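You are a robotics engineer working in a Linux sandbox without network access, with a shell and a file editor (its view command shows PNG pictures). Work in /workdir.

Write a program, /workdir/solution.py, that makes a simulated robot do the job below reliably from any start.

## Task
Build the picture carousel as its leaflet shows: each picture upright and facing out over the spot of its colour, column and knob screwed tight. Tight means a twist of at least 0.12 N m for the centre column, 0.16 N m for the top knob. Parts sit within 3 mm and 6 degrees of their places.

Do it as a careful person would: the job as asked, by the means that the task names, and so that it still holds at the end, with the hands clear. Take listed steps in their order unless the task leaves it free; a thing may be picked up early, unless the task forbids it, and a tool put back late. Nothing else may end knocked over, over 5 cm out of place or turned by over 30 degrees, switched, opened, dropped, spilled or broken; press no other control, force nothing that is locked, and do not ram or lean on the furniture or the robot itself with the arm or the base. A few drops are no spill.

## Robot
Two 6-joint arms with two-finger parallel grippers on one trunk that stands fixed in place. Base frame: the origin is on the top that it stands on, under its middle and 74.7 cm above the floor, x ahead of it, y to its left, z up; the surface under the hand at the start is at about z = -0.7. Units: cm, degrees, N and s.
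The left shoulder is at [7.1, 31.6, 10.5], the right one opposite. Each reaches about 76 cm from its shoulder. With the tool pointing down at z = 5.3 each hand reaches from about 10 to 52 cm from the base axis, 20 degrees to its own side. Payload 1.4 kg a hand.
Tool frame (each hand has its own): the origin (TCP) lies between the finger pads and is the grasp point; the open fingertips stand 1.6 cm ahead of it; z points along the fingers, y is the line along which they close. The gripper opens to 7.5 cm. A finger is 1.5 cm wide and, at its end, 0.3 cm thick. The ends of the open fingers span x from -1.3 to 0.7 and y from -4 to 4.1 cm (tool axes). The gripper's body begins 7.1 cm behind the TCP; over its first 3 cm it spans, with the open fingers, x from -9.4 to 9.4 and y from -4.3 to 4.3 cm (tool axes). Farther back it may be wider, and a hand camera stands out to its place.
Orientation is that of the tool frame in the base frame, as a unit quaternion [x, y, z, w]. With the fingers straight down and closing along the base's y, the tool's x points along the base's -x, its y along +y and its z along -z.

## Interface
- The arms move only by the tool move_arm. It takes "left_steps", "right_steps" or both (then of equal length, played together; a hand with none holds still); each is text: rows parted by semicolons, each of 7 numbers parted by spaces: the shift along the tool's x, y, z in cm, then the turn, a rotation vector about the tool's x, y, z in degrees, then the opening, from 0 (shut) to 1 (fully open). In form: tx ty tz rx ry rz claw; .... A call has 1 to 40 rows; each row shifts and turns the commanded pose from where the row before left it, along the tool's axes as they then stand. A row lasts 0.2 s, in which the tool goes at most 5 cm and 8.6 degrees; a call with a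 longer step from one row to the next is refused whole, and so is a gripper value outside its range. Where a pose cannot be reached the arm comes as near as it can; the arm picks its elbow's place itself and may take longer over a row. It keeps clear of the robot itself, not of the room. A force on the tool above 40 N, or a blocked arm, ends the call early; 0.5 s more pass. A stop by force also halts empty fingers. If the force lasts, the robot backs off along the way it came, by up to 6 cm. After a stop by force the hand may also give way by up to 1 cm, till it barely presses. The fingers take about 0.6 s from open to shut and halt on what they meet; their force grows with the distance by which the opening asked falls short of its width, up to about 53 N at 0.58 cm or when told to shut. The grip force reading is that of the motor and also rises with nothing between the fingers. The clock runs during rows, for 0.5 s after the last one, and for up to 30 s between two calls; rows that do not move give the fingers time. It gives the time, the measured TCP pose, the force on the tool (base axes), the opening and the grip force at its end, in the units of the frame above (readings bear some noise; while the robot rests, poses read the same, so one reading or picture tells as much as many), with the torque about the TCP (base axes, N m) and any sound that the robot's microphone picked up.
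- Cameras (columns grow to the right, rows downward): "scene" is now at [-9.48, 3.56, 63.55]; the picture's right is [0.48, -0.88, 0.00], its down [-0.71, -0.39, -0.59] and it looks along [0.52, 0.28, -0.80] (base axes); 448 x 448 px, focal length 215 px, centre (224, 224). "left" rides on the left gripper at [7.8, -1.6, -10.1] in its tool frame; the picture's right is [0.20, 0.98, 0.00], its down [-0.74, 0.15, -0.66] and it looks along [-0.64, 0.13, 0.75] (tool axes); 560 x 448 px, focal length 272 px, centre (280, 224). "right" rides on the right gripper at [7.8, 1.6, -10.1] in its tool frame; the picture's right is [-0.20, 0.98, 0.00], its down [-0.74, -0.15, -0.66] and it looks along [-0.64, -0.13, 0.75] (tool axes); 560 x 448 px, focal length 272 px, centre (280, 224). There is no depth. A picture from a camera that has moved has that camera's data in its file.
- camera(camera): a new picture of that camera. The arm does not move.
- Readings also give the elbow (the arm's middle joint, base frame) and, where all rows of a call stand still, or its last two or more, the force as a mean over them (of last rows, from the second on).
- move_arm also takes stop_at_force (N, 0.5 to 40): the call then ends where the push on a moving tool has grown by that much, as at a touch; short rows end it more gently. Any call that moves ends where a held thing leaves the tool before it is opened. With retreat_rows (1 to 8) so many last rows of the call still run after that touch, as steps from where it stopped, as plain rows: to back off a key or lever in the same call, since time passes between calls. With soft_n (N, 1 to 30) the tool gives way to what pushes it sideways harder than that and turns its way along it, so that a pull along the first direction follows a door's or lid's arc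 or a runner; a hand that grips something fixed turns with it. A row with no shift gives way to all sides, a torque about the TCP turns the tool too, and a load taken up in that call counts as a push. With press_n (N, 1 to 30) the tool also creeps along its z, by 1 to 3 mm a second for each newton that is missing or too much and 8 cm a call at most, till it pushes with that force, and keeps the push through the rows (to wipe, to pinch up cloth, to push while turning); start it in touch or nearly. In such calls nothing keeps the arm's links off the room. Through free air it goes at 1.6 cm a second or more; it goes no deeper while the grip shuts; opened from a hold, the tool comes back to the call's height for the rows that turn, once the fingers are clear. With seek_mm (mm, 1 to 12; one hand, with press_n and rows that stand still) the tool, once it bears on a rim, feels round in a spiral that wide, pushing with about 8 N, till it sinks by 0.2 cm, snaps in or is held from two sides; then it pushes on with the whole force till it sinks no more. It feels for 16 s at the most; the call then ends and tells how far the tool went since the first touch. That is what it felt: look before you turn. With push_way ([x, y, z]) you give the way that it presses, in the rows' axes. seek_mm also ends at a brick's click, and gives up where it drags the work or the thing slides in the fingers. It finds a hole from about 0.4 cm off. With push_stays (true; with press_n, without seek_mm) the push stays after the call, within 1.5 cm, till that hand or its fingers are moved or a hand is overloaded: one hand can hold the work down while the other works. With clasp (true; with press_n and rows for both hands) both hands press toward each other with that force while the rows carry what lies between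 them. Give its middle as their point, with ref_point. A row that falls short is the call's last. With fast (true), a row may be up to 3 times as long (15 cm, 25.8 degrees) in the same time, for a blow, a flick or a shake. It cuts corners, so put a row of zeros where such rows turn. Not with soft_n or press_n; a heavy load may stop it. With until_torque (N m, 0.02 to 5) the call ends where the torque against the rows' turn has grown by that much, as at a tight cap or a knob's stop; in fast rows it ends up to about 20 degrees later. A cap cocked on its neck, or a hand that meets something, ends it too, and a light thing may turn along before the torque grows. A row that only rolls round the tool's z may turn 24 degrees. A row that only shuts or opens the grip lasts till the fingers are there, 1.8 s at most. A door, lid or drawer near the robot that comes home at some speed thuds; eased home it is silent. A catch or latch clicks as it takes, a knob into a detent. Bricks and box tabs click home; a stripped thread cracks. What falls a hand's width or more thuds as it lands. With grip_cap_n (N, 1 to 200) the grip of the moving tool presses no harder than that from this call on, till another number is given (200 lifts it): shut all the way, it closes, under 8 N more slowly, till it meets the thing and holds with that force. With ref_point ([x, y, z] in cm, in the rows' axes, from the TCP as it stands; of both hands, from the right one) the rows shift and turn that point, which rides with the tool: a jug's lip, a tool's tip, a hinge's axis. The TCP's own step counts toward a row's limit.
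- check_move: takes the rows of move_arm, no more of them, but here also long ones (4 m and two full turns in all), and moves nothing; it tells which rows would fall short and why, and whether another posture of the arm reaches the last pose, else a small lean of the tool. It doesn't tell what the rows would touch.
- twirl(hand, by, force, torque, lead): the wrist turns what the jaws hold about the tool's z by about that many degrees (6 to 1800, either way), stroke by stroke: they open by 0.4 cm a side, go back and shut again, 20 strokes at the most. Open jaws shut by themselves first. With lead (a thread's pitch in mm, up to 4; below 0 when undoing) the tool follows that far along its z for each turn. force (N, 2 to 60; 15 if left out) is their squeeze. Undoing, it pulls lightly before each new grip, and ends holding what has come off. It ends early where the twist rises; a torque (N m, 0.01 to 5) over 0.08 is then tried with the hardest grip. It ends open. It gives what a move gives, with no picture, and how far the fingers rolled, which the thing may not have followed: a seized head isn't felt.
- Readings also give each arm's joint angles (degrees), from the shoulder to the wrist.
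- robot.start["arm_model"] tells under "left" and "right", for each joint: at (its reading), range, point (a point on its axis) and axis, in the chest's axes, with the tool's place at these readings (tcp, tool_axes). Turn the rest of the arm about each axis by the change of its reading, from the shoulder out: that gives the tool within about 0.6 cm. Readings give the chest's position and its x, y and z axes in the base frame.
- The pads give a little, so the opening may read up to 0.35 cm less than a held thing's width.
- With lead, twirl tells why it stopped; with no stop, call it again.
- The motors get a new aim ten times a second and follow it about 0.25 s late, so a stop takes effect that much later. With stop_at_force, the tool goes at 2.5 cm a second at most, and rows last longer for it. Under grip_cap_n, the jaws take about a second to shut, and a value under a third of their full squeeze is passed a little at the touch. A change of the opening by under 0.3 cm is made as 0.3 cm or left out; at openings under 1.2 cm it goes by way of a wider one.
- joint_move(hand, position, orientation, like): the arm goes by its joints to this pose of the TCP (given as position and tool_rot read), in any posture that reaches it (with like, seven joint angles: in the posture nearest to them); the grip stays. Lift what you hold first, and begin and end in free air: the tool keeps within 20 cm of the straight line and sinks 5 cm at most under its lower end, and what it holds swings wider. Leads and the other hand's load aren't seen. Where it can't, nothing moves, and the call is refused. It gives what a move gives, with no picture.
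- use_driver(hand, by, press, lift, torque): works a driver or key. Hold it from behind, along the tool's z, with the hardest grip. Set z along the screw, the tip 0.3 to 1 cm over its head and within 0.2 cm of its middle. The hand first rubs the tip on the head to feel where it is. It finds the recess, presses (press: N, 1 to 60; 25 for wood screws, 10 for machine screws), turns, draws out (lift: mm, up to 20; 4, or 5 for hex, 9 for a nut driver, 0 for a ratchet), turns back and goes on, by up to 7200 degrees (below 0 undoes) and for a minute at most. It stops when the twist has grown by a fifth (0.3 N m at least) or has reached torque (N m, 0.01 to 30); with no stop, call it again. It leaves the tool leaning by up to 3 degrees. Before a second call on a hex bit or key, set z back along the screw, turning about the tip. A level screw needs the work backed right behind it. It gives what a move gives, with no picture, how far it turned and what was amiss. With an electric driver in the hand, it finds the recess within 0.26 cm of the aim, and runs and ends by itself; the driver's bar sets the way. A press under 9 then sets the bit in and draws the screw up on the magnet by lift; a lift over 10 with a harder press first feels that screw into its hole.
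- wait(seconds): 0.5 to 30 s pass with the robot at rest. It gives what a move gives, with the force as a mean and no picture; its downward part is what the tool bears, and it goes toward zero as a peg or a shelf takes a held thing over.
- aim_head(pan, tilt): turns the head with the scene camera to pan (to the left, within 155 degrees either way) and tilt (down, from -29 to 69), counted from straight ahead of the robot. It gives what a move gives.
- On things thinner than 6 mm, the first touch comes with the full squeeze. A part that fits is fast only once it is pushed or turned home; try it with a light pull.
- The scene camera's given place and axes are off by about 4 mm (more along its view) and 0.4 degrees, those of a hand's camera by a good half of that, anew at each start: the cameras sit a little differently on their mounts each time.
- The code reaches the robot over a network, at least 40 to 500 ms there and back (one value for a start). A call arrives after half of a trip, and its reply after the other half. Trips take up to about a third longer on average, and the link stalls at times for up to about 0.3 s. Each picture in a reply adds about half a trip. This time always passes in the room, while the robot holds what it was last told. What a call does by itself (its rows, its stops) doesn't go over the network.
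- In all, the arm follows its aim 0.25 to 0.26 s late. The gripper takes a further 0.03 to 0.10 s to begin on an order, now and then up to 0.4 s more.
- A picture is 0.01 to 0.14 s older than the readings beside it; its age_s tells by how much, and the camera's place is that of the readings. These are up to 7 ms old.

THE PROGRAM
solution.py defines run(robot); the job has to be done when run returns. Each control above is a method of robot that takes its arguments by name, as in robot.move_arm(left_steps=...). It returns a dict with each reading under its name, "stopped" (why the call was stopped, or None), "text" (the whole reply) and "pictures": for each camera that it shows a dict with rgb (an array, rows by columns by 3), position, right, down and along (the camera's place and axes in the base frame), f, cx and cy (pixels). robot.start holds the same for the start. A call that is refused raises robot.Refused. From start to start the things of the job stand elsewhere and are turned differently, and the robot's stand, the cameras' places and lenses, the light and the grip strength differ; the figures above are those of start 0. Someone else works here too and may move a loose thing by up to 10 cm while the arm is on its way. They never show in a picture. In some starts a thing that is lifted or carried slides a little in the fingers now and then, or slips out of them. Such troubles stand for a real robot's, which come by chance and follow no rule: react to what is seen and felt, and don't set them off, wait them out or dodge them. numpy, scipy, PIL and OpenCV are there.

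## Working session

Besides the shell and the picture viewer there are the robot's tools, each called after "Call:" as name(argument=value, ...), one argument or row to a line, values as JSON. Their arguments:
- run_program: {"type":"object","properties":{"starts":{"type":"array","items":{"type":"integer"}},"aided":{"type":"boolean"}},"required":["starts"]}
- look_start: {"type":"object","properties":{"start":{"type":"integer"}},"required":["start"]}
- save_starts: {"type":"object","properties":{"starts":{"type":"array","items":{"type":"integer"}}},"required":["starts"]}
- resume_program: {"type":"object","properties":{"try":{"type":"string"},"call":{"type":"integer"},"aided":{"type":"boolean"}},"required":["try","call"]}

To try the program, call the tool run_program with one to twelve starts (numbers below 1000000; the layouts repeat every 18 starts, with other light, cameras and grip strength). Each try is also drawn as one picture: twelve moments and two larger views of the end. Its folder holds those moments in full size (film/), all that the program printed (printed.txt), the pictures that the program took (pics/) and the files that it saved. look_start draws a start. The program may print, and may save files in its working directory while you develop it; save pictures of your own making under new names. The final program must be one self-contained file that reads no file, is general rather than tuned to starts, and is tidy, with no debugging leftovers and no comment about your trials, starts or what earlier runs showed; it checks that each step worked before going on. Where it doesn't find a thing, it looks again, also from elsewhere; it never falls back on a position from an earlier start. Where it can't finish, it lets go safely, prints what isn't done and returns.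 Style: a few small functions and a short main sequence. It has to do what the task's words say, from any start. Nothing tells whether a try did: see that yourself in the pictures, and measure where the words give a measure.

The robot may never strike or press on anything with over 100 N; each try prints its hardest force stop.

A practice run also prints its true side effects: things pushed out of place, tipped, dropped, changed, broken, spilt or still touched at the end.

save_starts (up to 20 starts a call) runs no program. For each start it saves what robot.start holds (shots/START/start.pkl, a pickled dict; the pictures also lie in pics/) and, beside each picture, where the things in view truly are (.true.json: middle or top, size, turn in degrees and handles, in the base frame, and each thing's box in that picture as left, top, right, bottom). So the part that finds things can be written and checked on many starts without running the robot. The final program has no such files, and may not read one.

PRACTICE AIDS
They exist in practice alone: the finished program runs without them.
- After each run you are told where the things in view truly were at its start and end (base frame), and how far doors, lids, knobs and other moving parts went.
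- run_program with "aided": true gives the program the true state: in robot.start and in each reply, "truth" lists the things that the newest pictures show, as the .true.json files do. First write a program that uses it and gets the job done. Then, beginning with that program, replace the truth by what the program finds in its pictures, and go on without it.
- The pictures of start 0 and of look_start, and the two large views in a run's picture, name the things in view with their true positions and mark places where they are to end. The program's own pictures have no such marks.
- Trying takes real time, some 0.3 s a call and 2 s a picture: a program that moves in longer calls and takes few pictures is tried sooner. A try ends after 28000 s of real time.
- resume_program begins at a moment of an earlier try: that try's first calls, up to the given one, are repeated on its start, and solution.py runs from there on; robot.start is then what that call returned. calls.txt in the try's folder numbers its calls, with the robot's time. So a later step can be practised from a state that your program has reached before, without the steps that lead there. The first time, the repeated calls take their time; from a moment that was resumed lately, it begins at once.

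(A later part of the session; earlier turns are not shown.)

```bash
cd /workdir; cat src/d_see.py src/e_arm.py
```

```text
# ---------------------------------------------------------------- what is believed

class Belief:
    """A Kalman filter over the errors of everything that has signed up with it."""

    def __init__(self):
        self.covariance, self.owners = np.zeros((0, 0)), []

    def sign_up(self, owner, count):
        size = len(self.covariance)
        self.covariance = np.pad(self.covariance, (0, count))
        self.owners.append(owner)
        return np.arange(size, size + count)

    def forget(self, index, doubt):
        self.covariance[index, :] = self.covariance[:, index] = 0
        self.loosen(index, doubt)

    def loosen(self, index, doubt):
        self.covariance[index, index] += np.square(doubt)

    def update(self, offset, information, jacobian, spread):
        cross = self.covariance @ jacobian.T
        step = cross @ np.linalg.solve(spread, offset)
        shrink = cross @ information @ inv(np.eye(len(offset)) + spread @ information) @ cross.T
        self.covariance -= (shrink + shrink.T) / 2
        for owner in self.owners:
            owner.correct(step[owner.index])


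class Frame:
    """An uncertain pose on another frame, on an arm or, without a parent, on the table."""

    def __init__(self, belief, parent, local, doubt):
        self.belief, self.index = belief, belief.sign_up(self, 6)
        self.put(parent, local, doubt)

    def put(self, parent, local, doubt):
        self.parent, self.local = parent, local
        self.belief.forget(self.index, doubt)

    def loosen(self, doubt):
        self.belief.loosen(self.index, doubt)

    def correct(self, step):
        self.local = self.local @ to_pose(step)

    def pose(self):
        return self.parent.pose() @ self.local if self.parent else self.local

    def jacobian(self):
        jacobian = self.parent.jacobian() if self.parent else np.zeros((6, len(self.belief.covariance)))
        jacobian[:, self.index] = adjoint(self.pose())
        return jacobian


class Part(Frame):
    def __init__(self, belief, name, shape, parent, local, doubt):
        super().__init__(belief, parent, local, doubt)
        self.name, self.shape = name, shape

    def family(self):
        """This part and all that rests on it."""
        return [self] + [part for child in self.belief.owners if child.parent is self for part in child.family()]

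    def solids(self):
        return self.shape.solids @ inv(self.pose())


# ---------------------------------------------------------------- seeing

def moved(pose, edges):
    edges = edges @ pose[:3, :3].T
    edges[:, 0] += pose[:3, 3]
    return edges


def hidden(points, eye, solids):
    """Which points have a solid between themselves and the eye."""
    near = solids[..., :3] @ points.T + solids[..., 3:] + 0.03
    far = (solids[..., :3] @ eye + solids[..., 3])[..., None]
    crossing = near / (near - far + 1e-12)
    enter = np.where(near > far, crossing, 0).max(1, initial=0)
    leave = np.where(near > far, 1, crossing).min(1, initial=1)
    return (enter < leave).any(0)


def sample(image, pixels):
    return cv2.remap(image, pixels.astype(np.float32), None, cv2.INTER_LINEAR)


class View:
    """One picture, in which parts are found by their edges."""

    def __init__(self, picture, camera, covered):
        self.camera, self.covered, self.rgb = camera, covered, picture["rgb"]
        self.focal, self.centre = picture["f"], np.array([picture["cx"], picture["cy"]]) - 0.5
        smooth = cv2.GaussianBlur(self.rgb.astype(np.float32), (0, 0), 0.6)
        dx, dy = cv2.Scharr(smooth, -1, 1, 0) / 32, cv2.Scharr(smooth, -1, 0, 1) / 32
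        grain = 1.5 + 1.5 * np.median(norm(np.hypot(dx, dy), axis=2))
        self.dx, self.dy = dx / grain, dy / grain
        self.evidence = np.array([self.edges_across(angle) for angle in np.arange(8) * np.pi / 8])

    def edges_across(self, angle):
        across = norm(self.dx * float(np.cos(angle)) + self.dy * float(np.sin(angle)), axis=2)
        along = norm(self.dy * float(np.cos(angle)) - self.dx * float(np.sin(angle)), axis=2)
        strength = np.maximum(across - 1.5 * along, 0) ** 2
        evidence = cv2.GaussianBlur(cv2.dilate(strength / (strength + 1), np.ones((3, 3))), (0, 0), 1.3)
        return np.pad(evidence[1:-1, 1:-1], 1, constant_values=0.2)

    def project(self, points):
        return points[..., :2] / np.maximum(points[..., 2:], 0.5) * self.focal + self.centre

    def trace(self, pose, edges):
        """Pixels of the edge samples, and the directions across them, for a pose before the camera."""
        pixels = self.project(apply(pose, edges[:, 0]))
        along = self.project(apply(pose, edges[:, 0] + 0.01 * edges[:, 1])) - pixels
        return pixels, along[..., ::-1] * [-1, 1]

    def shows(self, points):
        camera = self.camera.pose()
        pixels = self.project(apply(inv(camera), points))
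        inside = ((pixels > 4) & (pixels < np.array(self.rgb.shape[1::-1]) - 5)).all(1)
        inside[inside] = ~self.covered(points[inside], self.camera)
        return inside

    def visible_edges(self, part):
        if part.shape is OPEN_FINGERS:
            return part.shape.edges
        edges = np.concatenate([moved(member.pose(), member.shape.edges) for member in part.family()])
        sight = unit(self.camera.pose()[:3, 3] - edges[:, 0])
        facing = (edges[:, 2:] * sight[:, None]).sum(2) > 0
        bend = (edges[:, 2] * edges[:, 3]).sum(1)
        edges = edges[np.where((bend > 0.8) & (bend < 0.9999), facing[:, 0] != facing[:, 1], facing.any(1))]
        return moved(inv(part.pose()), edges[self.shows(edges[:, 0])])

    def motion(self, pose, edges):
        """How far each sample moves across its edge, in pixels, for a small twist of the part."""
        points, across = apply(pose, edges[:, 0]), unit(self.trace(pose, edges)[1])
        slope = np.c_[across, -(across * points[:, :2]).sum(1) / points[:, 2]] * self.focal / points[:, 2:] @ pose[:3, :3]
        return np.c_[slope, np.radians(np.cross(edges[:, 0], slope))]

    def rate(self, pose, edges, twists):
        poses = shift(*twists[:, :3].T)
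        poses[:, :3, :3] = Rotation.from_rotvec(twists[:, 3:], degrees=True).as_matrix()
        pixels, across = self.trace(pose @ poses, edges)
        column, row = np.moveaxis((pixels + 0.5).astype(int).clip(0, np.array(self.rgb.shape[1::-1]) - 1), -1, 0)
        sector = (np.arctan2(across[..., 1], across[..., 0]) * (8 / np.pi) + 8.5).astype(int) % 8
        return self.evidence[sector, row, column].mean(1)

    def search(self, pose, edges, spread):
        """The twist within the doubt that puts most samples near an edge of the picture."""
        random, root = np.random.default_rng(0), np.linalg.cholesky(spread)
        edges = edges[random.permutation(len(edges))[:110]]
        _, sizes, axes = np.linalg.svd(self.motion(pose, edges) @ root / np.sqrt(len(edges)), full_matrices=False)
        count = int(np.clip(12 * np.prod(np.maximum(1, 1.2 * sizes)), 100, 60000))
        draws = np.r_[np.zeros((1, 6)), random.normal(size=(count, 6)) * np.minimum(1.3, 2 * sizes)]
        for pixels in (2.5, 1.5, 0.8, 0):
            twists = draws @ axes @ root.T
            scores = np.concatenate([self.rate(pose, edges, chunk) for chunk in np.array_split(twists, len(twists) // 2000 + 1)])
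            order = np.argsort(0.003 * (draws ** 2).sum(1) - scores)[:3 + count // 300]
            near = np.repeat(draws[order], 25, 0)
            draws = np.r_[draws[order], near + random.normal(size=near.shape) * np.minimum(pixels / (sizes + 1e-9), np.minimum(0.6, sizes))]
        return twists[order[0]]

    def snap(self, pixels, across, span):
        """Distance from each pixel to the best edge across it, and how clear that edge is."""
        steps = np.arange(-span - 1, span + 1.1, 0.5)
        line = pixels[:, None] + across[:, None] * steps[:, None]
        dx, dy, (nx, ny) = sample(self.dx, line), sample(self.dy, line), across.T[:, :, None, None]
        strength, askew = norm(dx * nx + dy * ny, axis=2), norm(dy * nx - dx * ny, axis=2)
        inner = strength[:, 2:-2]
        clear = (inner >= strength[:, 1:-3]) * (inner > strength[:, 3:-1]) * (inner > 1.5 * askew[:, 2:-2]) * inner ** 2 / (inner ** 2 + 1)
        best = (clear * inner / (inner + 2) * np.exp(-(steps[2:-2] / span) ** 2)).argmax(1)
        rows = np.arange(len(pixels))
        before, peak, after = strength[rows, best], strength[rows, best + 2], strength[rows, best + 4]
        between = np.clip(0.5 * (before - after) / np.minimum(before - 2 * peak + after, -1e-3), -0.6, 0.6)
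        return steps[best + 2] + between, clear[rows, best]

    def refine(self, pose, edges, spread, twist):
        """Pulls the samples onto edges. Gives the share that fits, the twist and its information."""
        for span in (4, 3, 2, 2, 1.5):
            trial = pose @ to_pose(twist)
            pixels, across = self.trace(trial, edges)
            gaps, clear = self.snap(pixels, unit(across), span)
            slopes, step = self.motion(trial, edges), np.zeros(6)
            for _ in range(3):
                weights = clear / (1 + ((gaps - slopes @ step) * 3 / span) ** 2)
                information = slopes.T * weights @ slopes / 0.6 ** 2
                step = np.linalg.solve(information + inv(spread), slopes.T * weights @ gaps / 0.6 ** 2 - inv(spread) @ twist)
            twist = to_twist(to_pose(twist) @ to_pose(step))
        return (clear * np.exp(-(gaps - slopes @ step) ** 2 / 1.5)).mean(), twist, information

    def match(self, part):
        """The share of the part's visible edges that is found, and the measurement that they give."""
        edges = self.visible_edges(part)
        if len(edges) < 8:
            return 0.0, None
        pose = inv(self.camera.pose()) @ part.pose()
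        jacobian = adjoint(inv(part.pose())) @ (part.jacobian() - self.camera.jacobian())
        spread = jacobian @ part.belief.covariance @ jacobian.T + np.diag([0.015] * 3 + [0.1] * 3) ** 2
        sight = inv(pose)[:3, 3] - edges[:, 0].mean(0)
        spread[:3, :3] += np.outer(sight, sight) * (0.15 * norm(sight) / self.focal / (0.2 + norm(edges[:, 0, :2].std(0)))) ** 2
        fits = [self.refine(pose, edges, spread, twist) for twist in (np.zeros(6), self.search(pose, edges, spread))]
        share, twist, information = max(fits, key=lambda fit: fit[0] - 0.004 * fit[1] @ inv(spread) @ fit[1])
        return share, (twist, information, jacobian, spread)

    def fit(self, part, least=0.4):
        """Fits the part, and learns from it if at least that share of its edges is found."""
        share, measurement = self.match(part)
        if share >= least:
            part.belief.update(*measurement)
        return share >= least

    def pixels(self, points):
        return self.project(apply(inv(self.camera.pose()), points))

    def hue(self, points):
        """The hue at those of the points that are in view; not a number if none is."""
        points = points[self.shows(points)]
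        if not len(points):
            return np.nan
        red, green, blue = np.median(sample(self.rgb, self.pixels(points)[None])[0], 0)
        return np.degrees(np.arctan2(np.sqrt(3) * (green - blue), 2 * red - green - blue))

    def likeness(self, paint, points, size):
        """How well the colour in a patch of that size around each point fits the paint."""
        image = self.rgb.astype(np.float32) + 4
        pale = image.min(2)
        red, green, blue = np.moveaxis(np.log(image / image[pale >= np.percentile(pale, 97)].mean(0)), 2, 0)
        tone = np.dstack([red - green, blue - green, (red + green + blue) / 3])
        fits = np.exp(-0.5 * (((tone - paint[0]) / paint[1]) ** 2).sum(2)).astype(np.float32)
        blur = size * self.focal / np.median(norm(points - self.camera.pose()[:3, 3], axis=1))
        return sample(cv2.GaussianBlur(fits, (0, 0), blur), self.pixels(points)[None])[0]


# ---------------------------------------------------------------- arms

MOUNTS = {"left": [7.785, -1.565, -10.08, -34.40, -27.93, 74.70], "right": [7.875, 1.667, -10.0, -29.58, -36.23, 96.79]}
LOWEST = np.array([-140, -60, 26, -84, 10, -113])
HIGHEST = np.array([165, 112, 150, 85, 170, 113])
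STICTION = np.array([0.5, 1.05, 0.9, 1.0, 0.7, 0.75])
SCATTER = np.array([0.15, 0.25, 0.28, 0.28, 0.13, 0.13])
BACKLASH = np.array([0.22, 0.05, 0.02, 0.05, 0.08, 0.07])
WOBBLE = [0.07, 0.06, 0.06, 0.1, 0.08, 0.1]
DRIFT = [0.04, 0.08, 0.08, 0.1, 0.05, 0.05]
STIFFNESS = np.radians([80, 80, 80, 10, 10, 10])  # N m per degree
FULL_GAP = 7.5
SHOULDER = np.array([0, 1.0, 0, 0, 0, 0])
FINGER_BALLS = np.array([(0.35, 1.3, 0.25), (-0.3, 1.3, 0.25), (0.35, 0.4, 0.35), (-1, 0.4, 0.35), (0.3, -1, 0.5), (-0.9, -1, 0.5),
                         (-2, -1, 0.5), (0.2, -2.6, 0.8), (-1.5, -2.6, 0.8), (-3.2, -2.6, 0.8), (0, -4.5, 1.2), (-2.5, -4.5, 1.2),
                         (-5, -4.6, 1.2), (0, -6, 1.5), (-3, -6, 1.5), (-6, -6, 1.5), (-8.6, -6.4, 1.5)])  # x, z, radius
HAND_BALLS = np.array([(x, y, -8.2, 2) for x in (-7.6, -4.4, -1.2) for y in (-3, 0, 3)]
                      + [(-4.4, 0, -11, 3.5), (-4.4, 0, -16.6, 4.5), (1, 0, -11.3, 1.6), (4.5, 0, -11.2, 1.9)])


class Arm:
    """One arm: where it is told to be (aim), where it reads (q), and how the truth differs from that."""
    parent = None

    def __init__(self, robot, belief, name):
        self.robot, self.belief, self.name, self.side = robot, belief, name, 1 if name == "left" else -1
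        self.base = Frame(belief, None, shift(6, 30 * self.side) @ rot("y", -0.9), [1.3, 0.3, 0.6, 0.3, 0.4, 0.2])
        self.camera = Frame(belief, self, to_pose(MOUNTS[name]), [0.16, 0.16, 0.3, 0.22, 0.22, 0.22])
        self.fingers = Part(belief, "fingers", OPEN_FINGERS, self, np.eye(4), np.zeros(6))
        self.flange = Frame(belief, None, np.eye(4), [0.15, 0.1, 0.2, 0, 0, 0])
        self.grip = Frame(belief, self, np.eye(4), np.zeros(6))
        self.offsets, self.sag, self.wobble = np.zeros(6), np.array([0, 0.05, 0.06, 0.5, 0.7, 0.5]), np.zeros(6)
        self.index = belief.sign_up(self, 18)
        belief.forget(self.index, [0.3, 0.6, 1.2, 3.5, 0.6, 3.5] + [0, 0.03, 0.08, 0.3, 0.4, 0.4] + WOBBLE)
        self.read(robot.start)
        self.aim, self.opening, self.in_step, self.held = self.q, FULL_GAP, False, None
        self.lag = 0.8 * STICTION

    def read(self, reply):
        pose = shift(*reply[self.name + "_position"])
        pose[:3, :3] = Rotation.from_quat(reply[self.name + "_tool_rot"]).as_matrix()
        self.read_pose(pose)
        self.reply, self.gap = reply, reply[self.name + "_finger_gap"]

    def read_pose(self, pose):
        self.q = inverse(self.side, shift(-6, -30 * self.side) @ pose)

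    def correct(self, step):
        self.offsets, self.sag, self.wobble = np.array([self.offsets, self.sag, self.wobble]) + step.reshape(3, 6)

    def errors(self, q):
        play = BACKLASH * np.clip((self.aim - self.q) / 0.4, -1, 1)
        return self.offsets + self.sag * gravity_torques(self.side, q) + self.wobble - play

    def pose(self, q=None):
        """The true pose of the tool, now or at other joint readings."""
        q = self.q if q is None else q
        return self.base.pose() @ forward(self.side, q + self.errors(q)) @ self.flange.local

    def solve(self, pose):
        """The joint readings at which the tool truly has this pose."""
        q = inverse(self.side, inv(self.base.pose()) @ pose @ inv(self.flange.local))
        return q - self.errors(q - self.offsets)

    def jacobian(self):
        twists, jacobian = self.joint_twists(self.q, np.zeros(3)), self.base.jacobian()
        jacobian[:, self.index] = np.c_[twists, twists * gravity_torques(self.side, self.q), twists]
        jacobian[:, self.flange.index] = adjoint(self.pose())
        return jacobian

    def solids(self):
        """The gripper, as it hides things from its camera."""
        half = self.gap / 2
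        places = [shift(0, half), shift(0, -half) @ np.diag([1, -1, 1, 1])]
        return np.concatenate([PALM] + [FINGER @ inv(place) for place in places]) @ inv(self.pose())

    def hand_balls(self, q, gap):
        """Centres and radii of balls that cover the hand."""
        x, z, radius = FINGER_BALLS.T
        fingers = [np.c_[x, side * (gap / 2 + radius), z, radius] for side in (-1, 1)]
        balls = np.concatenate(fingers + [HAND_BALLS, [(8.4, -1.6 * self.side, -11, 2.2)]])
        return apply(self.pose(q), balls[:, :3]), balls[:, 3]

    def limb_balls(self, q):
        """The same for the base, the upper arm (seven balls together), the forearm and the wrist."""
        frames = [self.base.pose() @ frame for frame, _ in links(self.side, q)]
        places = {0: [(0, 0, -7), (0, 0, -2)], 1: [(0, 0, z) for z in (0, 6.5, 13, 19.5, 26)],
                  2: [(x, 0, 6) for x in (2, 8, 14, 19, 24.5)], 3: [(3, 0, 4), (7.4, 0, 5)]}
        return np.concatenate([apply(frames[j], np.array(points)) for j, points in places.items()], -2), np.full(14, 4.6)

    def balls(self):
        return [np.concatenate(both) for both in zip(self.hand_balls(self.q, self.gap), self.limb_balls(self.q))]

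    def joint_twists(self, q, point):
        """How each joint moves a point of the tool, and turns the tool, per degree."""
        joints = links(self.side, q + self.errors(q))
        twists = np.array([np.r_[np.radians(np.cross(frame[:3, 3], axis)), axis] for frame, axis in joints]).T
        return adjoint(shift(*-point) @ self.base.pose()) @ twists

    def strain(self, q, point, force, torque=(0, 0, 0)):
        """How far the aim has to lie beyond the soft joints to exert this force and torque at the point."""
        twists = self.joint_twists(q, point)
        return (np.degrees(twists[:3].T) @ force / 100 + twists[3:].T @ torque) / STIFFNESS

    def picture(self):
        picture = self.robot.camera(camera=self.name)["pictures"][self.name]
        self.read_pose(camera_pose(picture) @ inv(to_pose(MOUNTS[self.name])))
        self.wobble = np.zeros(6)
        self.belief.forget(self.index[12:], WOBBLE)
        return picture

    def rows_to(self, aim, pace):
        """Rows along the straight way of the joints, at this share of the top speed."""
        for count in range(1, 400):
            poses = forward(self.side, np.linspace(self.aim, aim, count + 1))
            steps = np.array([to_twist(step) for step in inv(poses[:-1]) @ poses[1:]])
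            if norm(steps[:, :3], axis=1).max() < 4.9 * pace and norm(steps[:, 3:], axis=1).max() < 8.5 * pace:
                break
        self.aim = aim
        return [" ".join(f"{value:.5f}" for value in [*step, self.opening / FULL_GAP]) for step in steps]

    def send(self, aims, pace=1.0):
        """Commands the joints through these aims."""
        rows = [row for aim in aims for row in self.rows_to(np.clip(aim, LOWEST - 2.5, HIGHEST + 2.5), pace)]
        for first in range(0, len(rows), 40):
            self.read(self.robot.move_arm(**{self.name + "_steps": ";".join(rows[first:first + 40])}, fast=pace > 1))
            if self.reply["stopped"] or "out of reach" in self.reply["text"]:
                self.aim, self.in_step = self.q, False
                raise Trouble(f"the {self.name} arm was stopped")

    def get_in_step(self):
        """After a stop the robot's own aim is unknown; a move by the joints sets it anew."""
        pose = shift(6, 30 * self.side) @ forward(self.side, self.aim)
        self.read(self.robot.joint_move(hand=self.name, position=pose[:3, 3].tolist(),
                                        orientation=Rotation.from_matrix(pose[:3, :3]).as_quat().tolist(),
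                                        like=np.insert(self.aim, 2, 0).tolist()))
        self.in_step = True

    def move(self, goals, pace=1.0, rest=1):
        """Brings the joint readings through these goals, aiming ahead of them by the joints' friction."""
        aims, last, lead = [], self.q, self.aim - self.q
        for goal in goals:
            lead = np.where(abs(goal - last) > 0.15, 0.8 * STICTION * np.sign(goal - last), np.clip(lead, -STICTION, STICTION))
            aims, last = aims + [goal + lead], goal
        self.send(aims + aims[-1:] * rest, pace)

    def trim(self, goal, joints):
        """Sets these joints finely: each takes a run-up and stops behind its aim by as much as it last did."""
        run_up = np.where(joints, np.minimum(goal - 1.0 - STICTION, self.aim), self.aim)
        aim = np.where(joints, goal + self.lag, self.aim)
        self.send([run_up, *np.linspace(run_up, aim, 4), aim], 0.25)
        self.lag += 0.5 * joints * (np.clip(aim - self.q, -STICTION, 2.5 * STICTION) - self.lag)

    def open(self, gap):
        self.opening = gap
        self.send([self.aim, self.aim])


def camera_pose(picture):
    pose = shift(*picture["position"])
    pose[:3, :3] = Rotation.from_matrix(np.transpose([picture["right"], picture["down"], picture["along"]])).as_matrix()
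    return pose
```

```bash
cd /workdir; cat src/f_cell.py
```

```text
# ---------------------------------------------------------------- the bench

# A paint is a middle and a spread of log(red / green), log(blue / green) and log(brightness).
BLACK = (-0.03, 0.05, -1.5), (0.1, 0.1, 0.35)
PLATE_WOOD = (0.31, -0.22, -1.0), (0.1, 0.15, 0.5)
ROD_WOOD = (0.42, -0.55, -1.9), (0.18, 0.35, 0.6)
PURPLE = (0.22, 0.34, -1.0), (0.12, 0.14, 0.5)
BLUE = (-0.27, 0.27, -1.0), (0.12, 0.12, 0.35)
NOWHERE = shift(0, 0, -500)
FOLDED, PARKED, LOOKOUT = np.array([[0, -25.0, 95, 70, 90, 0], [0, 40, 42, 80, 90, 0], [0, -8, 84, 84, 90, 0]])


def standing(slide, turn):
    """The doubt about a thing that stands flat on its support."""
    return [slide, slide, 0.01, 0.05, 0.05, turn]


def sliding(slide, turn):
    return [slide, slide, 0, 0, 0, turn]


def level(pose, z):
    return shift(pose[0, 3], pose[1, 3], z) @ rot("z", yaw_of(pose))


class Bench:
    """The robot and the kit: where everything is, and how the arms get round it."""

    def __init__(self, robot):
        self.robot, self.belief, self.parts = robot, Belief(), []
        self.arms = [Arm(robot, self.belief, name) for name in MOUNTS]
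        self.head = Frame(self.belief, None, shift(0, 0, 0.5) @ camera_pose(robot.start["pictures"]["scene"]), [0.4, 0.5, 0.7, 0.4, 0.4, 0.4])
        self.leaflet = self.add("leaflet", LEAFLET, None, shift(90))
        self.foot, self.turntable = self.add("foot", FOOT), self.add("turntable", TURNTABLE)
        self.column, self.roof = self.add("column", COLUMN), self.add("roof", ROOF)
        self.tray, self.post_rack = self.add("tray", TRAY), self.add("post rack", POST_RACK)
        self.picture_rack = self.add("picture rack", PICTURE_RACK)
        self.glides = [self.add("glide", GLIDE, self.tray, shift(0, y, 0.4)) for y in (7.7, 4.1, 0.5)]
        self.collar = self.add("collar", COLLAR, self.tray, shift(0, -3.3, 0.4))
        self.knob = self.add("knob", KNOB, self.tray, shift(0, -7.5, 0.4))
        self.posts = [self.add("post", POST, self.post_rack, shift(x, y, 0.6) @ rot("z", -60))
                      for x in (-2.4, 2.4) for y in (-4.8, 0, 4.8)]
        self.pictures = [self.add("picture", PICTURE, self.picture_rack, shift(x, y, 0.4) @ rot("z", -90))
                         for x in (-6.2, 0, 6.2) for y in (-4.4, 4.4)]
        self.looks = {self.picture_rack: (PURPLE, 6, 3), self.turntable: (PLATE_WOOD, 0.4, 4), self.roof: (PLATE_WOOD, 0.4, 4),
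                      self.post_rack: (ROD_WOOD, 5, 4), self.foot: (BLACK, 1, 3), self.tray: (BLUE, 0.4, 3),
                      self.column: (ROD_WOOD, 3.5, 0.8)}  # paint, its height and its size

    def add(self, name, shape, parent=None, local=NOWHERE):
        self.parts.append(Part(self.belief, name, shape, parent, local, standing(0.05, 1)))
        return self.parts[-1]

    def other(self, arm):
        return self.arms[arm is self.arms[0]]

    def before_leaflet(self, points):
        """How far the points lie before the leaflet's plane, near which the wall and other leaflets stand."""
        return -apply(inv(self.leaflet.pose()), points)[..., 0]

    def covered(self, points, camera):
        eye, own = camera.pose()[:3, 3], [arm for arm in self.arms if arm is camera.parent]
        covered = hidden(points, eye, np.concatenate([thing.solids() for thing in self.parts + own]))
        for centres, radii in [arm.balls() for arm in self.arms if arm not in own]:
            rays = unit(points - eye)
            along = np.clip((centres - eye) @ rays.T, 0, norm(points - eye, axis=1))
            covered |= (norm(eye + along[..., None] * rays - centres[:, None], axis=2) < radii[:, None]).any(0)
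        return covered

    def look(self, arm):
        return View(arm.picture(), arm.camera, self.covered)

    def overview(self):
        self.head.loosen([0.1] * 6)
        return View(self.robot.camera(camera="scene")["pictures"]["scene"], self.head, self.covered)

    def spot(self, view, part):
        """Looks for a part all over the free bench: fits it wherever its colour shows, and keeps the best fit."""
        paint, height, size = self.looks[part]
        part.put(None, NOWHERE, np.zeros(6))
        places = at_height(np.mgrid[0:90:1.0, -75:105:1.0].reshape(2, -1).T, height)
        places = places[view.shows(places) & (self.before_leaflet(places) > -8)]
        for other in self.looks:
            places = places[norm(places - other.pose()[:3, 3] - height * UP, axis=1) > 1.4 * (size + self.looks[other][2])]
        likeness, finds = view.likeness(paint, places, size), []
        for _ in range(8):
            place, colour = places[likeness.argmax()], likeness.max()
            likeness[norm(places - place, axis=1) < 3 + size] = 0
            part.put(None, shift(*place[:2]), standing(1 + 0.7 * size, part.shape.period / 4))
            for _ in range(2):
                share, measurement = view.match(part)
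                if measurement:
                    part.put(None, level(part.local @ to_pose(measurement[0]), 0), standing(0.7, 4))
            seen = view.shows(apply(part.local, part.shape.edges[part.shape.edges[:, 3, 2] > 0.9, 0])).mean()
            finds.append((share * min(1, seen / 0.5) + 0.3 * colour, part.local))
        score, pose = max(finds, key=lambda find: find[0])
        part.put(None, shift(*pose[:3, 3]) @ rot("z", wrap(yaw_of(pose), part.shape.period)), standing(1.5, 8))
        if score < 0.42 or not view.fit(part, 0.35):
            part.put(None, NOWHERE, np.zeros(6))
        return part.local is not NOWHERE

    def clearance(self, arm, q, gap, skip=(), load=None):
        """The least distance from the hand and its load to anything else, for each set of joint angles."""
        centres, radii = arm.hand_balls(q, gap)
        if load is not None:
            centres, radii = np.concatenate([centres, apply(arm.pose(q), load)], -2), np.r_[radii, np.full(len(load), 0.1)]
        solids = np.concatenate([part.solids() for part in self.parts if part not in skip and part is not arm.held])
        distance = (centres @ solids[..., :3].reshape(-1, 3).T + solids[..., 3].ravel()).reshape(*centres.shape[:-1], -1, 16).max(-1).min(-1)
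        distance = np.minimum(distance, np.minimum(centres[..., 2], self.before_leaflet(centres) + 10)) - radii
        limbs, sizes = arm.limb_balls(q)
        own = norm(centres[..., None, :] - limbs[..., None, :7, :], axis=-1) - radii[:, None] - sizes[:7] - 0.7
        least = np.where(own.min((-1, -2)) > 0, distance.min(-1), -1)
        if self.other(arm) in skip:
            return least
        others, other_radii = self.other(arm).balls()
        apart = norm(np.concatenate([centres, limbs], -2)[..., None, :] - others, axis=-1) - np.r_[radii, sizes][:, None] - other_radii - 3
        return np.minimum(least, apart.min((-1, -2)))

    def route(self, arm, goal):
        """A clear way to the goal: the shoulder lifts the arm as far as needed, and lowers it again."""
        load = load_of(arm.held, inv(arm.pose()) @ arm.held.pose()) if arm.held else None
        lifts = sorted([(a, b) for a in (0, 9, 18, 28, 42) for b in (0, 9, 18, 28, 42)], key=sum)
        ways = [[arm.q - a * SHOULDER, goal - b * SHOULDER] for a, b in lifts]
        ways += [[a, np.r_[a[0], posture[1:]], np.r_[b[0], posture[1:]], b] for a, b in ways for posture in (FOLDED, a, b)]
        for margin in (2.0, 0.8):
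            for way in ways:
                path = np.concatenate([np.linspace(a, b, int(abs(b - a).max() / 2.5) + 2) for a, b in zip(way, way[1:])])
                if path[:, 1].min() > LOWEST[1] and self.clearance(arm, path, arm.opening, load=load).min() > margin:
                    return way + [goal]
        return None

    def travel(self, arm, goal):
        way = self.route(arm, goal)
        if not way:
            raise Trouble(f"there is no clear way for the {arm.name} arm")
        way = [q for q, last in zip(way, [arm.q] + way) if abs(q - last).max() > 1e-6]
        self.belief.loosen(arm.index[:6], DRIFT)
        arm.move(way, 1.0 if arm.held else 1.6, rest=2)

    def park(self, arm):
        """Folds the arm and swings it out of the way, as far as the wall allows."""
        for heading in (-125, -90, 0):
            goal = np.r_[heading, PARKED[1:]] if heading else FOLDED
            if self.before_leaflet(arm.hand_balls(np.linspace(FOLDED, goal, 12), FULL_GAP)[0]).min() > 12 or heading == 0:
                if abs(goal - arm.q).max() > 4:
                    self.travel(arm, goal)
                return


def load_of(part, pose):
    """Points that stand for a part with this pose in the hand."""
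    return apply(pose, part.shape.edges[::len(part.shape.edges) // 50 + 1, 0])


def effort(q):
    """How awkward these joint angles are; without end beyond the joints' ranges."""
    cost = (q[..., 5] / 100) ** 2 + ((q[..., 4] - 90) / 45) ** 2 + np.exp((q[..., 3] - HIGHEST[3]) / 2) + np.exp((LOWEST[2] - q[..., 2]) / 6)
    return np.where(((q > LOWEST) & (q < HIGHEST)).all(-1), cost, np.inf)


def lifted(arm, q, height):
    """The joint angles from which the shoulder alone lowers the tool by this height to q."""
    return q - np.multiply.outer(np.degrees(np.divide(height, norm(forward(arm.side, q)[:2, 3]) - 2)), SHOULDER)


def blindness(bench, arm, poses, points, skip):
    """For each pose of the tool, the share of the points that parts hide from its camera."""
    eyes = (poses @ arm.camera.local)[..., :3, 3]
    solids = np.concatenate([part.solids() for part in bench.parts if part not in skip])
    return np.mean([hidden(eyes.reshape(-1, 3), point, solids) for point in points], 0).reshape(eyes.shape[:-1])


def viewpoint(bench, arm, part, used=(), distances=(14,)):
    """Joint angles from which the hand's camera sees the part, unlike those used before; or None."""
    points = np.concatenate([load_of(member, member.pose()) for member in part.family()])
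    middle = (points.min(0) + points.max(0)) / 2
    heading = np.degrees(np.arctan2(*(middle - arm.base.pose()[:3, 3])[1::-1]))
    turn, pitch, roll, far = np.reshape(np.meshgrid(range(-40, 41, 20), range(10, 61, 10), range(-60, 61, 30), distances), (4, -1))
    poses = shift(*middle) @ rot("z", heading + turn) @ rot("y", 180 - pitch) @ rot("z", roll) @ shift(0.8 * (far - 15), 0, -14)
    q = arm.solve(poses)
    cost = 0.5 * effort(q) + (pitch / 45) ** 2 + far / 30 + 5 * blindness(bench, arm, poses, points[::len(points) // 10 + 1], part.family())
    for before in used:
        cost += 1.5 * np.exp(-(((q - before)[:, 3:] / [40, 25, 60]) ** 2).sum(1))
    for best in np.argsort(cost)[:np.isfinite(cost).sum()]:
        if bench.clearance(arm, lifted(arm, q[best], [0, 4]), FULL_GAP).min() > 2.5 and bench.route(arm, q[best]):
            return q[best]
    return None


def find_leaflet(bench, view):
    """The leaflet stands behind the tray, leaning back."""
    bench.leaflet.put(None, bench.tray.pose() @ shift(8, 18) @ rot("y", 29), [3, 5, 1.5, 2, 2, 3])
    return view.fit(bench.leaflet)


def outlooks(bench):
    """Yields views of the bench: the scene camera's, then those of the hands as they swing over it."""
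    yield bench.overview()
    for arm in bench.arms:
        for heading in (-75, -40, -5, 30):
            if bench.route(arm, np.r_[heading, LOOKOUT[1:]]):
                bench.travel(arm, np.r_[heading, LOOKOUT[1:]])
                yield bench.look(arm)
        bench.park(arm)


def find(bench, parts):
    for view in outlooks(bench):
        parts = [part for part in parts if not bench.spot(view, part)]
        if not parts:
            return
    raise Trouble(f"the {parts[0].name} is nowhere to be seen")


def survey(bench):
    """Finds the kit, first only as much of it as is needed to park the arms."""
    view = bench.overview()
    if bench.spot(view, bench.picture_rack) and bench.spot(view, bench.tray):
        find_leaflet(bench, view)
    for arm in bench.arms:
        arm.move([arm.q - 15 * SHOULDER, np.r_[arm.q[0], FOLDED[1:]]], 1.6)
        arm.get_in_step()
        bench.park(arm)
    find(bench, list(bench.looks))
    for arm in bench.arms:
        bench.park(arm)
    find_leaflet(bench, bench.overview())


def calibrate(bench, arm):
    """Looks at the large parts from varied postures, which teaches the filter the arm's errors."""
    large = [bench.turntable, bench.foot, bench.roof, bench.picture_rack, bench.post_rack, bench.tray]
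    near = sorted(large[:4], key=lambda part: norm((part.pose() - arm.base.pose())[:2, 3]))
    used = []
    for part in [near[0], near[0], near[1], near[0], near[2], near[1], near[0]]:
        q = viewpoint(bench, arm, part, used)
        if q is not None:
            used.append(q)
            bench.travel(arm, q)
            view = bench.look(arm)
            view.fit(arm.fingers, 0.55)
            if view.fit(part, 0.5):
                for other in large:
                    if other is not part and view.shows(apply(other.pose(), other.shape.edges[:, 0])).mean() > 0.35:
                        view.fit(other, 0.5)
    bench.park(arm)
```

```bash
cd /workdir; cat src/g_hand.py
```

```text
# ---------------------------------------------------------------- taking and placing

# For each part: its width in the fingers, the height of the fingertips on it, the length of finger that
# touches it, and the directions from which it can be taken.
GRIPS = {"glide": (1.4, 0.45, 0.65, range(0, 360, 15)), "turntable": (2.8, 1.75, 1.4, range(0, 360, 15)),
         "column": (2.2, 4.7, 2.0, range(0, 360, 45)), "post": (1.9, 7.3, 2.0, range(0, 360, 60)),
         "picture": (0.3, 6.4, 2.2, (90, 270)), "roof": (3.0, 0.8, 1.0, range(0, 360, 15)),
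         "collar": (2.2, 0.15, 0.7, range(0, 360, 15)), "knob": (2.6, 0.4, 1.4, range(0, 360, 15))}
SUBSETS = np.array([joints for joints in np.ndindex(2, 1, 2, 2, 2, 2)][1:], bool)


def pad_of(part):
    """The point between the fingers, in the tool's frame, that holds this part."""
    length = GRIPS[part.name][2]
    return np.array([0.1 - 0.17 * length, 0, 1.55 - length / 2])


def grasp_of(part, direction, pitch):
    """The pose of the tool on the part, with the fingers closing along this direction."""
    _, tips, length, _ = GRIPS[part.name]
    height = tips + length / 2 * np.cos(np.radians(pitch)) + 0.4 * abs(np.sin(np.radians(pitch)))
    return shift(0, 0, height) @ rot("z", direction - 90) @ rot("y", 180 - pitch) @ shift(*-pad_of(part))


def gap_for(part):
    return GRIPS[part.name][0] + 1.7


def overlap(part):
    """How far the fingers reach down over the part."""
    return part.shape.edges[:, 0, 2].max() - GRIPS[part.name][1]


def is_free(bench, arm, q, part):
    skip = part.family() + [bench.other(arm)]
    return bench.clearance(arm, lifted(arm, q, [0.9 * (GRIPS[part.name][1] < 2), 3, 6]), gap_for(part), skip).min() > 0.15


def plan(bench, part, seats, depth):
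    """The cheapest way to bring the part into one of the seats: cost, arm, grasp and the seat's number."""
    direction, pitch = np.reshape(np.meshgrid(GRIPS[part.name][3], np.arange(-30, 70, 5)), (2, -1))
    grasps, plans, holders = grasp_of(part, direction, pitch), [], [arm for arm in bench.arms if arm.held is part]
    if holders:
        grasps, pitch = inv(part.pose()) @ holders[0].pose()[None], 0
    starts, ends = part.pose() @ grasps, seats[:, None] @ grasps
    for arm in holders or bench.arms:
        take, give, above = arm.solve(starts), arm.solve(ends), arm.solve(shift(0, 0, max(depth, min(overlap(part), 3))) @ ends)
        cost = effort(take) + np.maximum(effort(give), effort(above)) + ((pitch - 8) / 25) ** 2
        cost += 4 * blindness(bench, arm, shift(0, 0, 2) @ starts, apply(part.pose(), at_height(ring(4, 1), GRIPS[part.name][1])), [part])
        for row, seat in zip(cost, shift(0, 0, depth + 0.1) @ seats):
            row += 3 * blindness(bench, arm, shift(0, 0, 1) @ seat @ grasps, apply(seat, at_height(ring(4, 1), 0)), [part])
        for _ in range(400):
            seat, grasp = np.unravel_index(cost.argmin(), cost.shape)
            if not np.isfinite(cost[seat, grasp]):
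                break
            if not is_free(bench, arm, take[grasp], part):
                cost[:, grasp] = np.inf
            elif not is_free(bench, arm, give[seat, grasp], part):
                cost[norm(give - give[seat, grasp], axis=-1) < 1] = np.inf
            else:
                plans.append((cost[seat, grasp], arm, grasps[grasp], seat))
                break
    return min(plans, key=lambda option: option[0], default=None)


def landing(arm, target, point, tolerance):
    """Where the shoulder alone would set a point of the tool down, compared with its place at the target.

    Gives the joint angles there, the miss in units of the tolerance, and the best changes of the other joints.
    """
    q, wanted = arm.q.copy(), apply(target, point)[0]
    for _ in range(4):
        place = apply(arm.pose(q), point)[0]
        ways = arm.joint_twists(q, place)
        q[1] += (wanted[2] - place[2]) / ways[2, 1]
    miss = np.r_[wanted - place, to_twist(target @ inv(arm.pose(q)))[3:]] / tolerance
    ways = (ways - np.outer(ways[:, 1], ways[2] / ways[2, 1])) / np.c_[tolerance]
    steps = np.linalg.pinv(ways * SUBSETS[:, None]) @ miss * SUBSETS
    risk = ((miss - steps @ ways.T) ** 2).sum(1) + 0.15 * SUBSETS @ (norm(ways, axis=0) * SCATTER) ** 2
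    risk += 10 * (((miss - steps @ ways.T) ** 2).sum(1) > 0.7)
    return q, norm(miss), steps[risk.argmin()]


def line_up(arm, sight, height, tolerance):
    """Hovers so that lowering the shoulder alone hits the target. `sight` looks and gives target and point."""
    for attempt in range(6):
        target, point = sight()
        for trims in range(5):
            q, miss, steps = landing(arm, target, point, tolerance)
            above = apply(arm.pose(arm.q + steps), point)[0, 2] - apply(target, point)[0, 2]
            high = abs(above - height - 0.2) > 0.6
            if miss < (0.8 if trims else 1 + 0.2 * attempt) and not high:
                break
            arm.trim(lifted(arm, arm.q + steps, (height - above) * high), (steps != 0) | (SHOULDER * high > 0))
        if trims == 0:
            return q
    raise Trouble("the " + arm.name + " hand could not be lined up")


def is_gripped(arm, part):
    return abs(arm.gap + 0.1 - GRIPS[part.name][0]) < 0.45


def grip(arm, part):
    """Shuts the fingers on the part and checks that it is between them."""
    arm.open(0)
    if not is_gripped(arm, part):
        raise Trouble(f"the {part.name} is not in the fingers")


def track(view, part, far=1.5):
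    """Fits a part where it should be; if it fits clearly better nearby, it has been pushed or has slid there."""
    if part.parent and not isinstance(part.parent, Part):
        frame, calm, upset, margin = part.parent, [0.02, 0, 0.02, 0.1, 0.3, 0.1], [0.3, 0, 0.5, 0.5, 6, 1], 0.1 if part.shape.period else 0.3
    else:
        frame, calm, upset, margin = part, sliding(0.05, 1.5), sliding(0.6 if part.parent else far, 8), 0.12
    frame.loosen(calm)
    share, covariance = view.match(part)[0], part.belief.covariance.copy()
    if share < 0.75:
        frame.loosen(upset)
        if view.match(part)[0] < max(share + margin, 0.42):
            part.belief.covariance = covariance
    return view.fit(part, 0.33)


def reach(bench, arm, part, grasp):
    """Brings the fingers round the part, steering by the hand's camera, and shuts them."""
    def sight():
        view = bench.look(arm)
        if part.parent and not track(view, part.parent) or not track(view, part):
            raise Trouble(f"the {part.name} is not where it was")
        return part.pose() @ grasp, pad_of(part)

    bench.park(bench.other(arm))
    arm.opening = FULL_GAP * 0.75
    bench.travel(arm, lifted(arm, arm.solve(part.pose() @ grasp), overlap(part) + 3))
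    q = line_up(arm, sight, overlap(part) + 1.2, [0.15, 0.15, 1, 2.5, 2.5, 2.5 if len(GRIPS[part.name][3]) < 9 else 10])
    arm.open(gap_for(part))
    for _ in range(5):
        arm.trim(q, SHOULDER > 0)
        if abs(arm.pose()[2, 3] - arm.pose(q)[2, 3]) < 0.2 * GRIPS[part.name][2]:
            break
    view = bench.look(arm)
    for thing in filter(None, (part.parent, part)):
        view.fit(thing)
    grip(arm, part)


def hold(arm, part):
    """From here on the part rides with the hand, whose fingers have centred and squared it."""
    arm.held = part
    arm.grip.put(arm, shift(*pad_of(part)), [0.06, 0.04, 0.06, 0.7, 2, 1.5])
    pads, directions = inv(part.pose()) @ arm.grip.pose(), np.array(GRIPS[part.name][3])
    closing = yaw_of(pads @ rot("z", 90))
    square = rot("z", (directions[abs(wrap(directions - closing)).argmin()] if len(directions) < 9 else closing) - 90)
    pads = inv(square) @ pads
    pads = square @ shift(pads[0, 3], 0, pads[2, 3]) @ rot("y", np.degrees(np.arctan2(pads[0, 2], pads[2, 2])))
    part.put(arm.grip, inv(pads), np.zeros(6))


def straight(arm, offset):
    """Joint angles along a straight shift of the tool, which leans outward where wrist or elbow near their stops."""
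    poses = shift(*np.outer(offset, np.linspace(0, 1, int(norm(offset) / 1.5) + 2)[1:])) @ arm.pose()
    axis = arm.joint_twists(arm.q, np.zeros(3))[3:, 3]
    for _ in range(12):
        q = arm.solve(poses)
        lean = np.maximum(q[:, 3] - HIGHEST[3] - 1, LOWEST[2] - q[:, 2]).clip(0) / 3
        poses[:, :3, :3] = Rotation.from_rotvec(np.outer(-lean, axis), degrees=True).as_matrix() @ poses[:, :3, :3]
    return list(q)


def watch(bench, arm, base, watcher):
    """Measures the base and the held part, with the other hand's camera too if that is the watcher."""
    things, found = (base, arm.held), set()
    for view in map(bench.look, filter(None, (arm, watcher))):
        found |= {thing for thing in things if track(view, thing)}
    for thing in set(things) - found:
        raise Trouble(f"the {thing.name} is not where it should be")


def offer(bench, arm, base, mouth, tolerance, watcher):
    """Lines the held part's underside up over this pose on the base. Gives the joint angles at the touch."""
    def sight():
        watch(bench, arm, base, watcher)
        in_hand = inv(arm.pose()) @ arm.held.pose()
        return base.pose() @ mouth @ inv(in_hand), in_hand[:3, 3]

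    return line_up(arm, sight, 1.0, tolerance)


def height_over(part, pose):
    return (inv(pose) @ part.pose())[2, 3]


def shake(arm, rounds, size=1.3):
    """Rocks the wrist out of its friction, so that what it holds can settle."""
    signs = np.array([[0, 0, 0, 1, 1, 1], [0, 0, 0, 1, -1, -1], [0, 0, 0, -1, -1, 1], [0, 0, 0, -1, 1, -1]] * rounds)
    middle = np.r_[arm.aim[:3], arm.q[3:]]
    arm.send([middle + size * STICTION * sign for sign in signs] + [middle] * 2)


def dip(arm, q, depth, force):
    """Lowers the shoulder alone to this depth under q, and far enough to push there with this force."""
    push = arm.strain(q, arm.pose(q)[:3, 3], -force * UP)
    aim = np.where(SHOULDER, lifted(arm, q, -depth) + arm.lag + push, arm.aim)
    arm.send([aim, aim], 0.1)


def press(arm, force, rounds=2):
    """Pushes straight down with this force, while all joints are rocked out of their friction."""
    middle = arm.q + arm.strain(arm.q, arm.pose()[:3, 3], -force * UP)
    signs = np.array([[1, 1, -1, 1, 1, 1], [-1, 1, -1, 1, -1, -1], [-1, -1, 1, -1, -1, 1], [1, -1, 1, -1, 1, -1]] * rounds)
    arm.send([(arm.aim + middle) / 2, middle] + [middle + STICTION * sign for sign in signs] + [middle] * 2)


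def let_go(arm, part):
    arm.held = None
    arm.send([arm.q] * 2)
    arm.open(gap_for(part))
    way = straight(arm, (overlap(part) + 0.5) * UP)
    arm.move(way + [lifted(arm, way[-1], 2)], 0.4)
```

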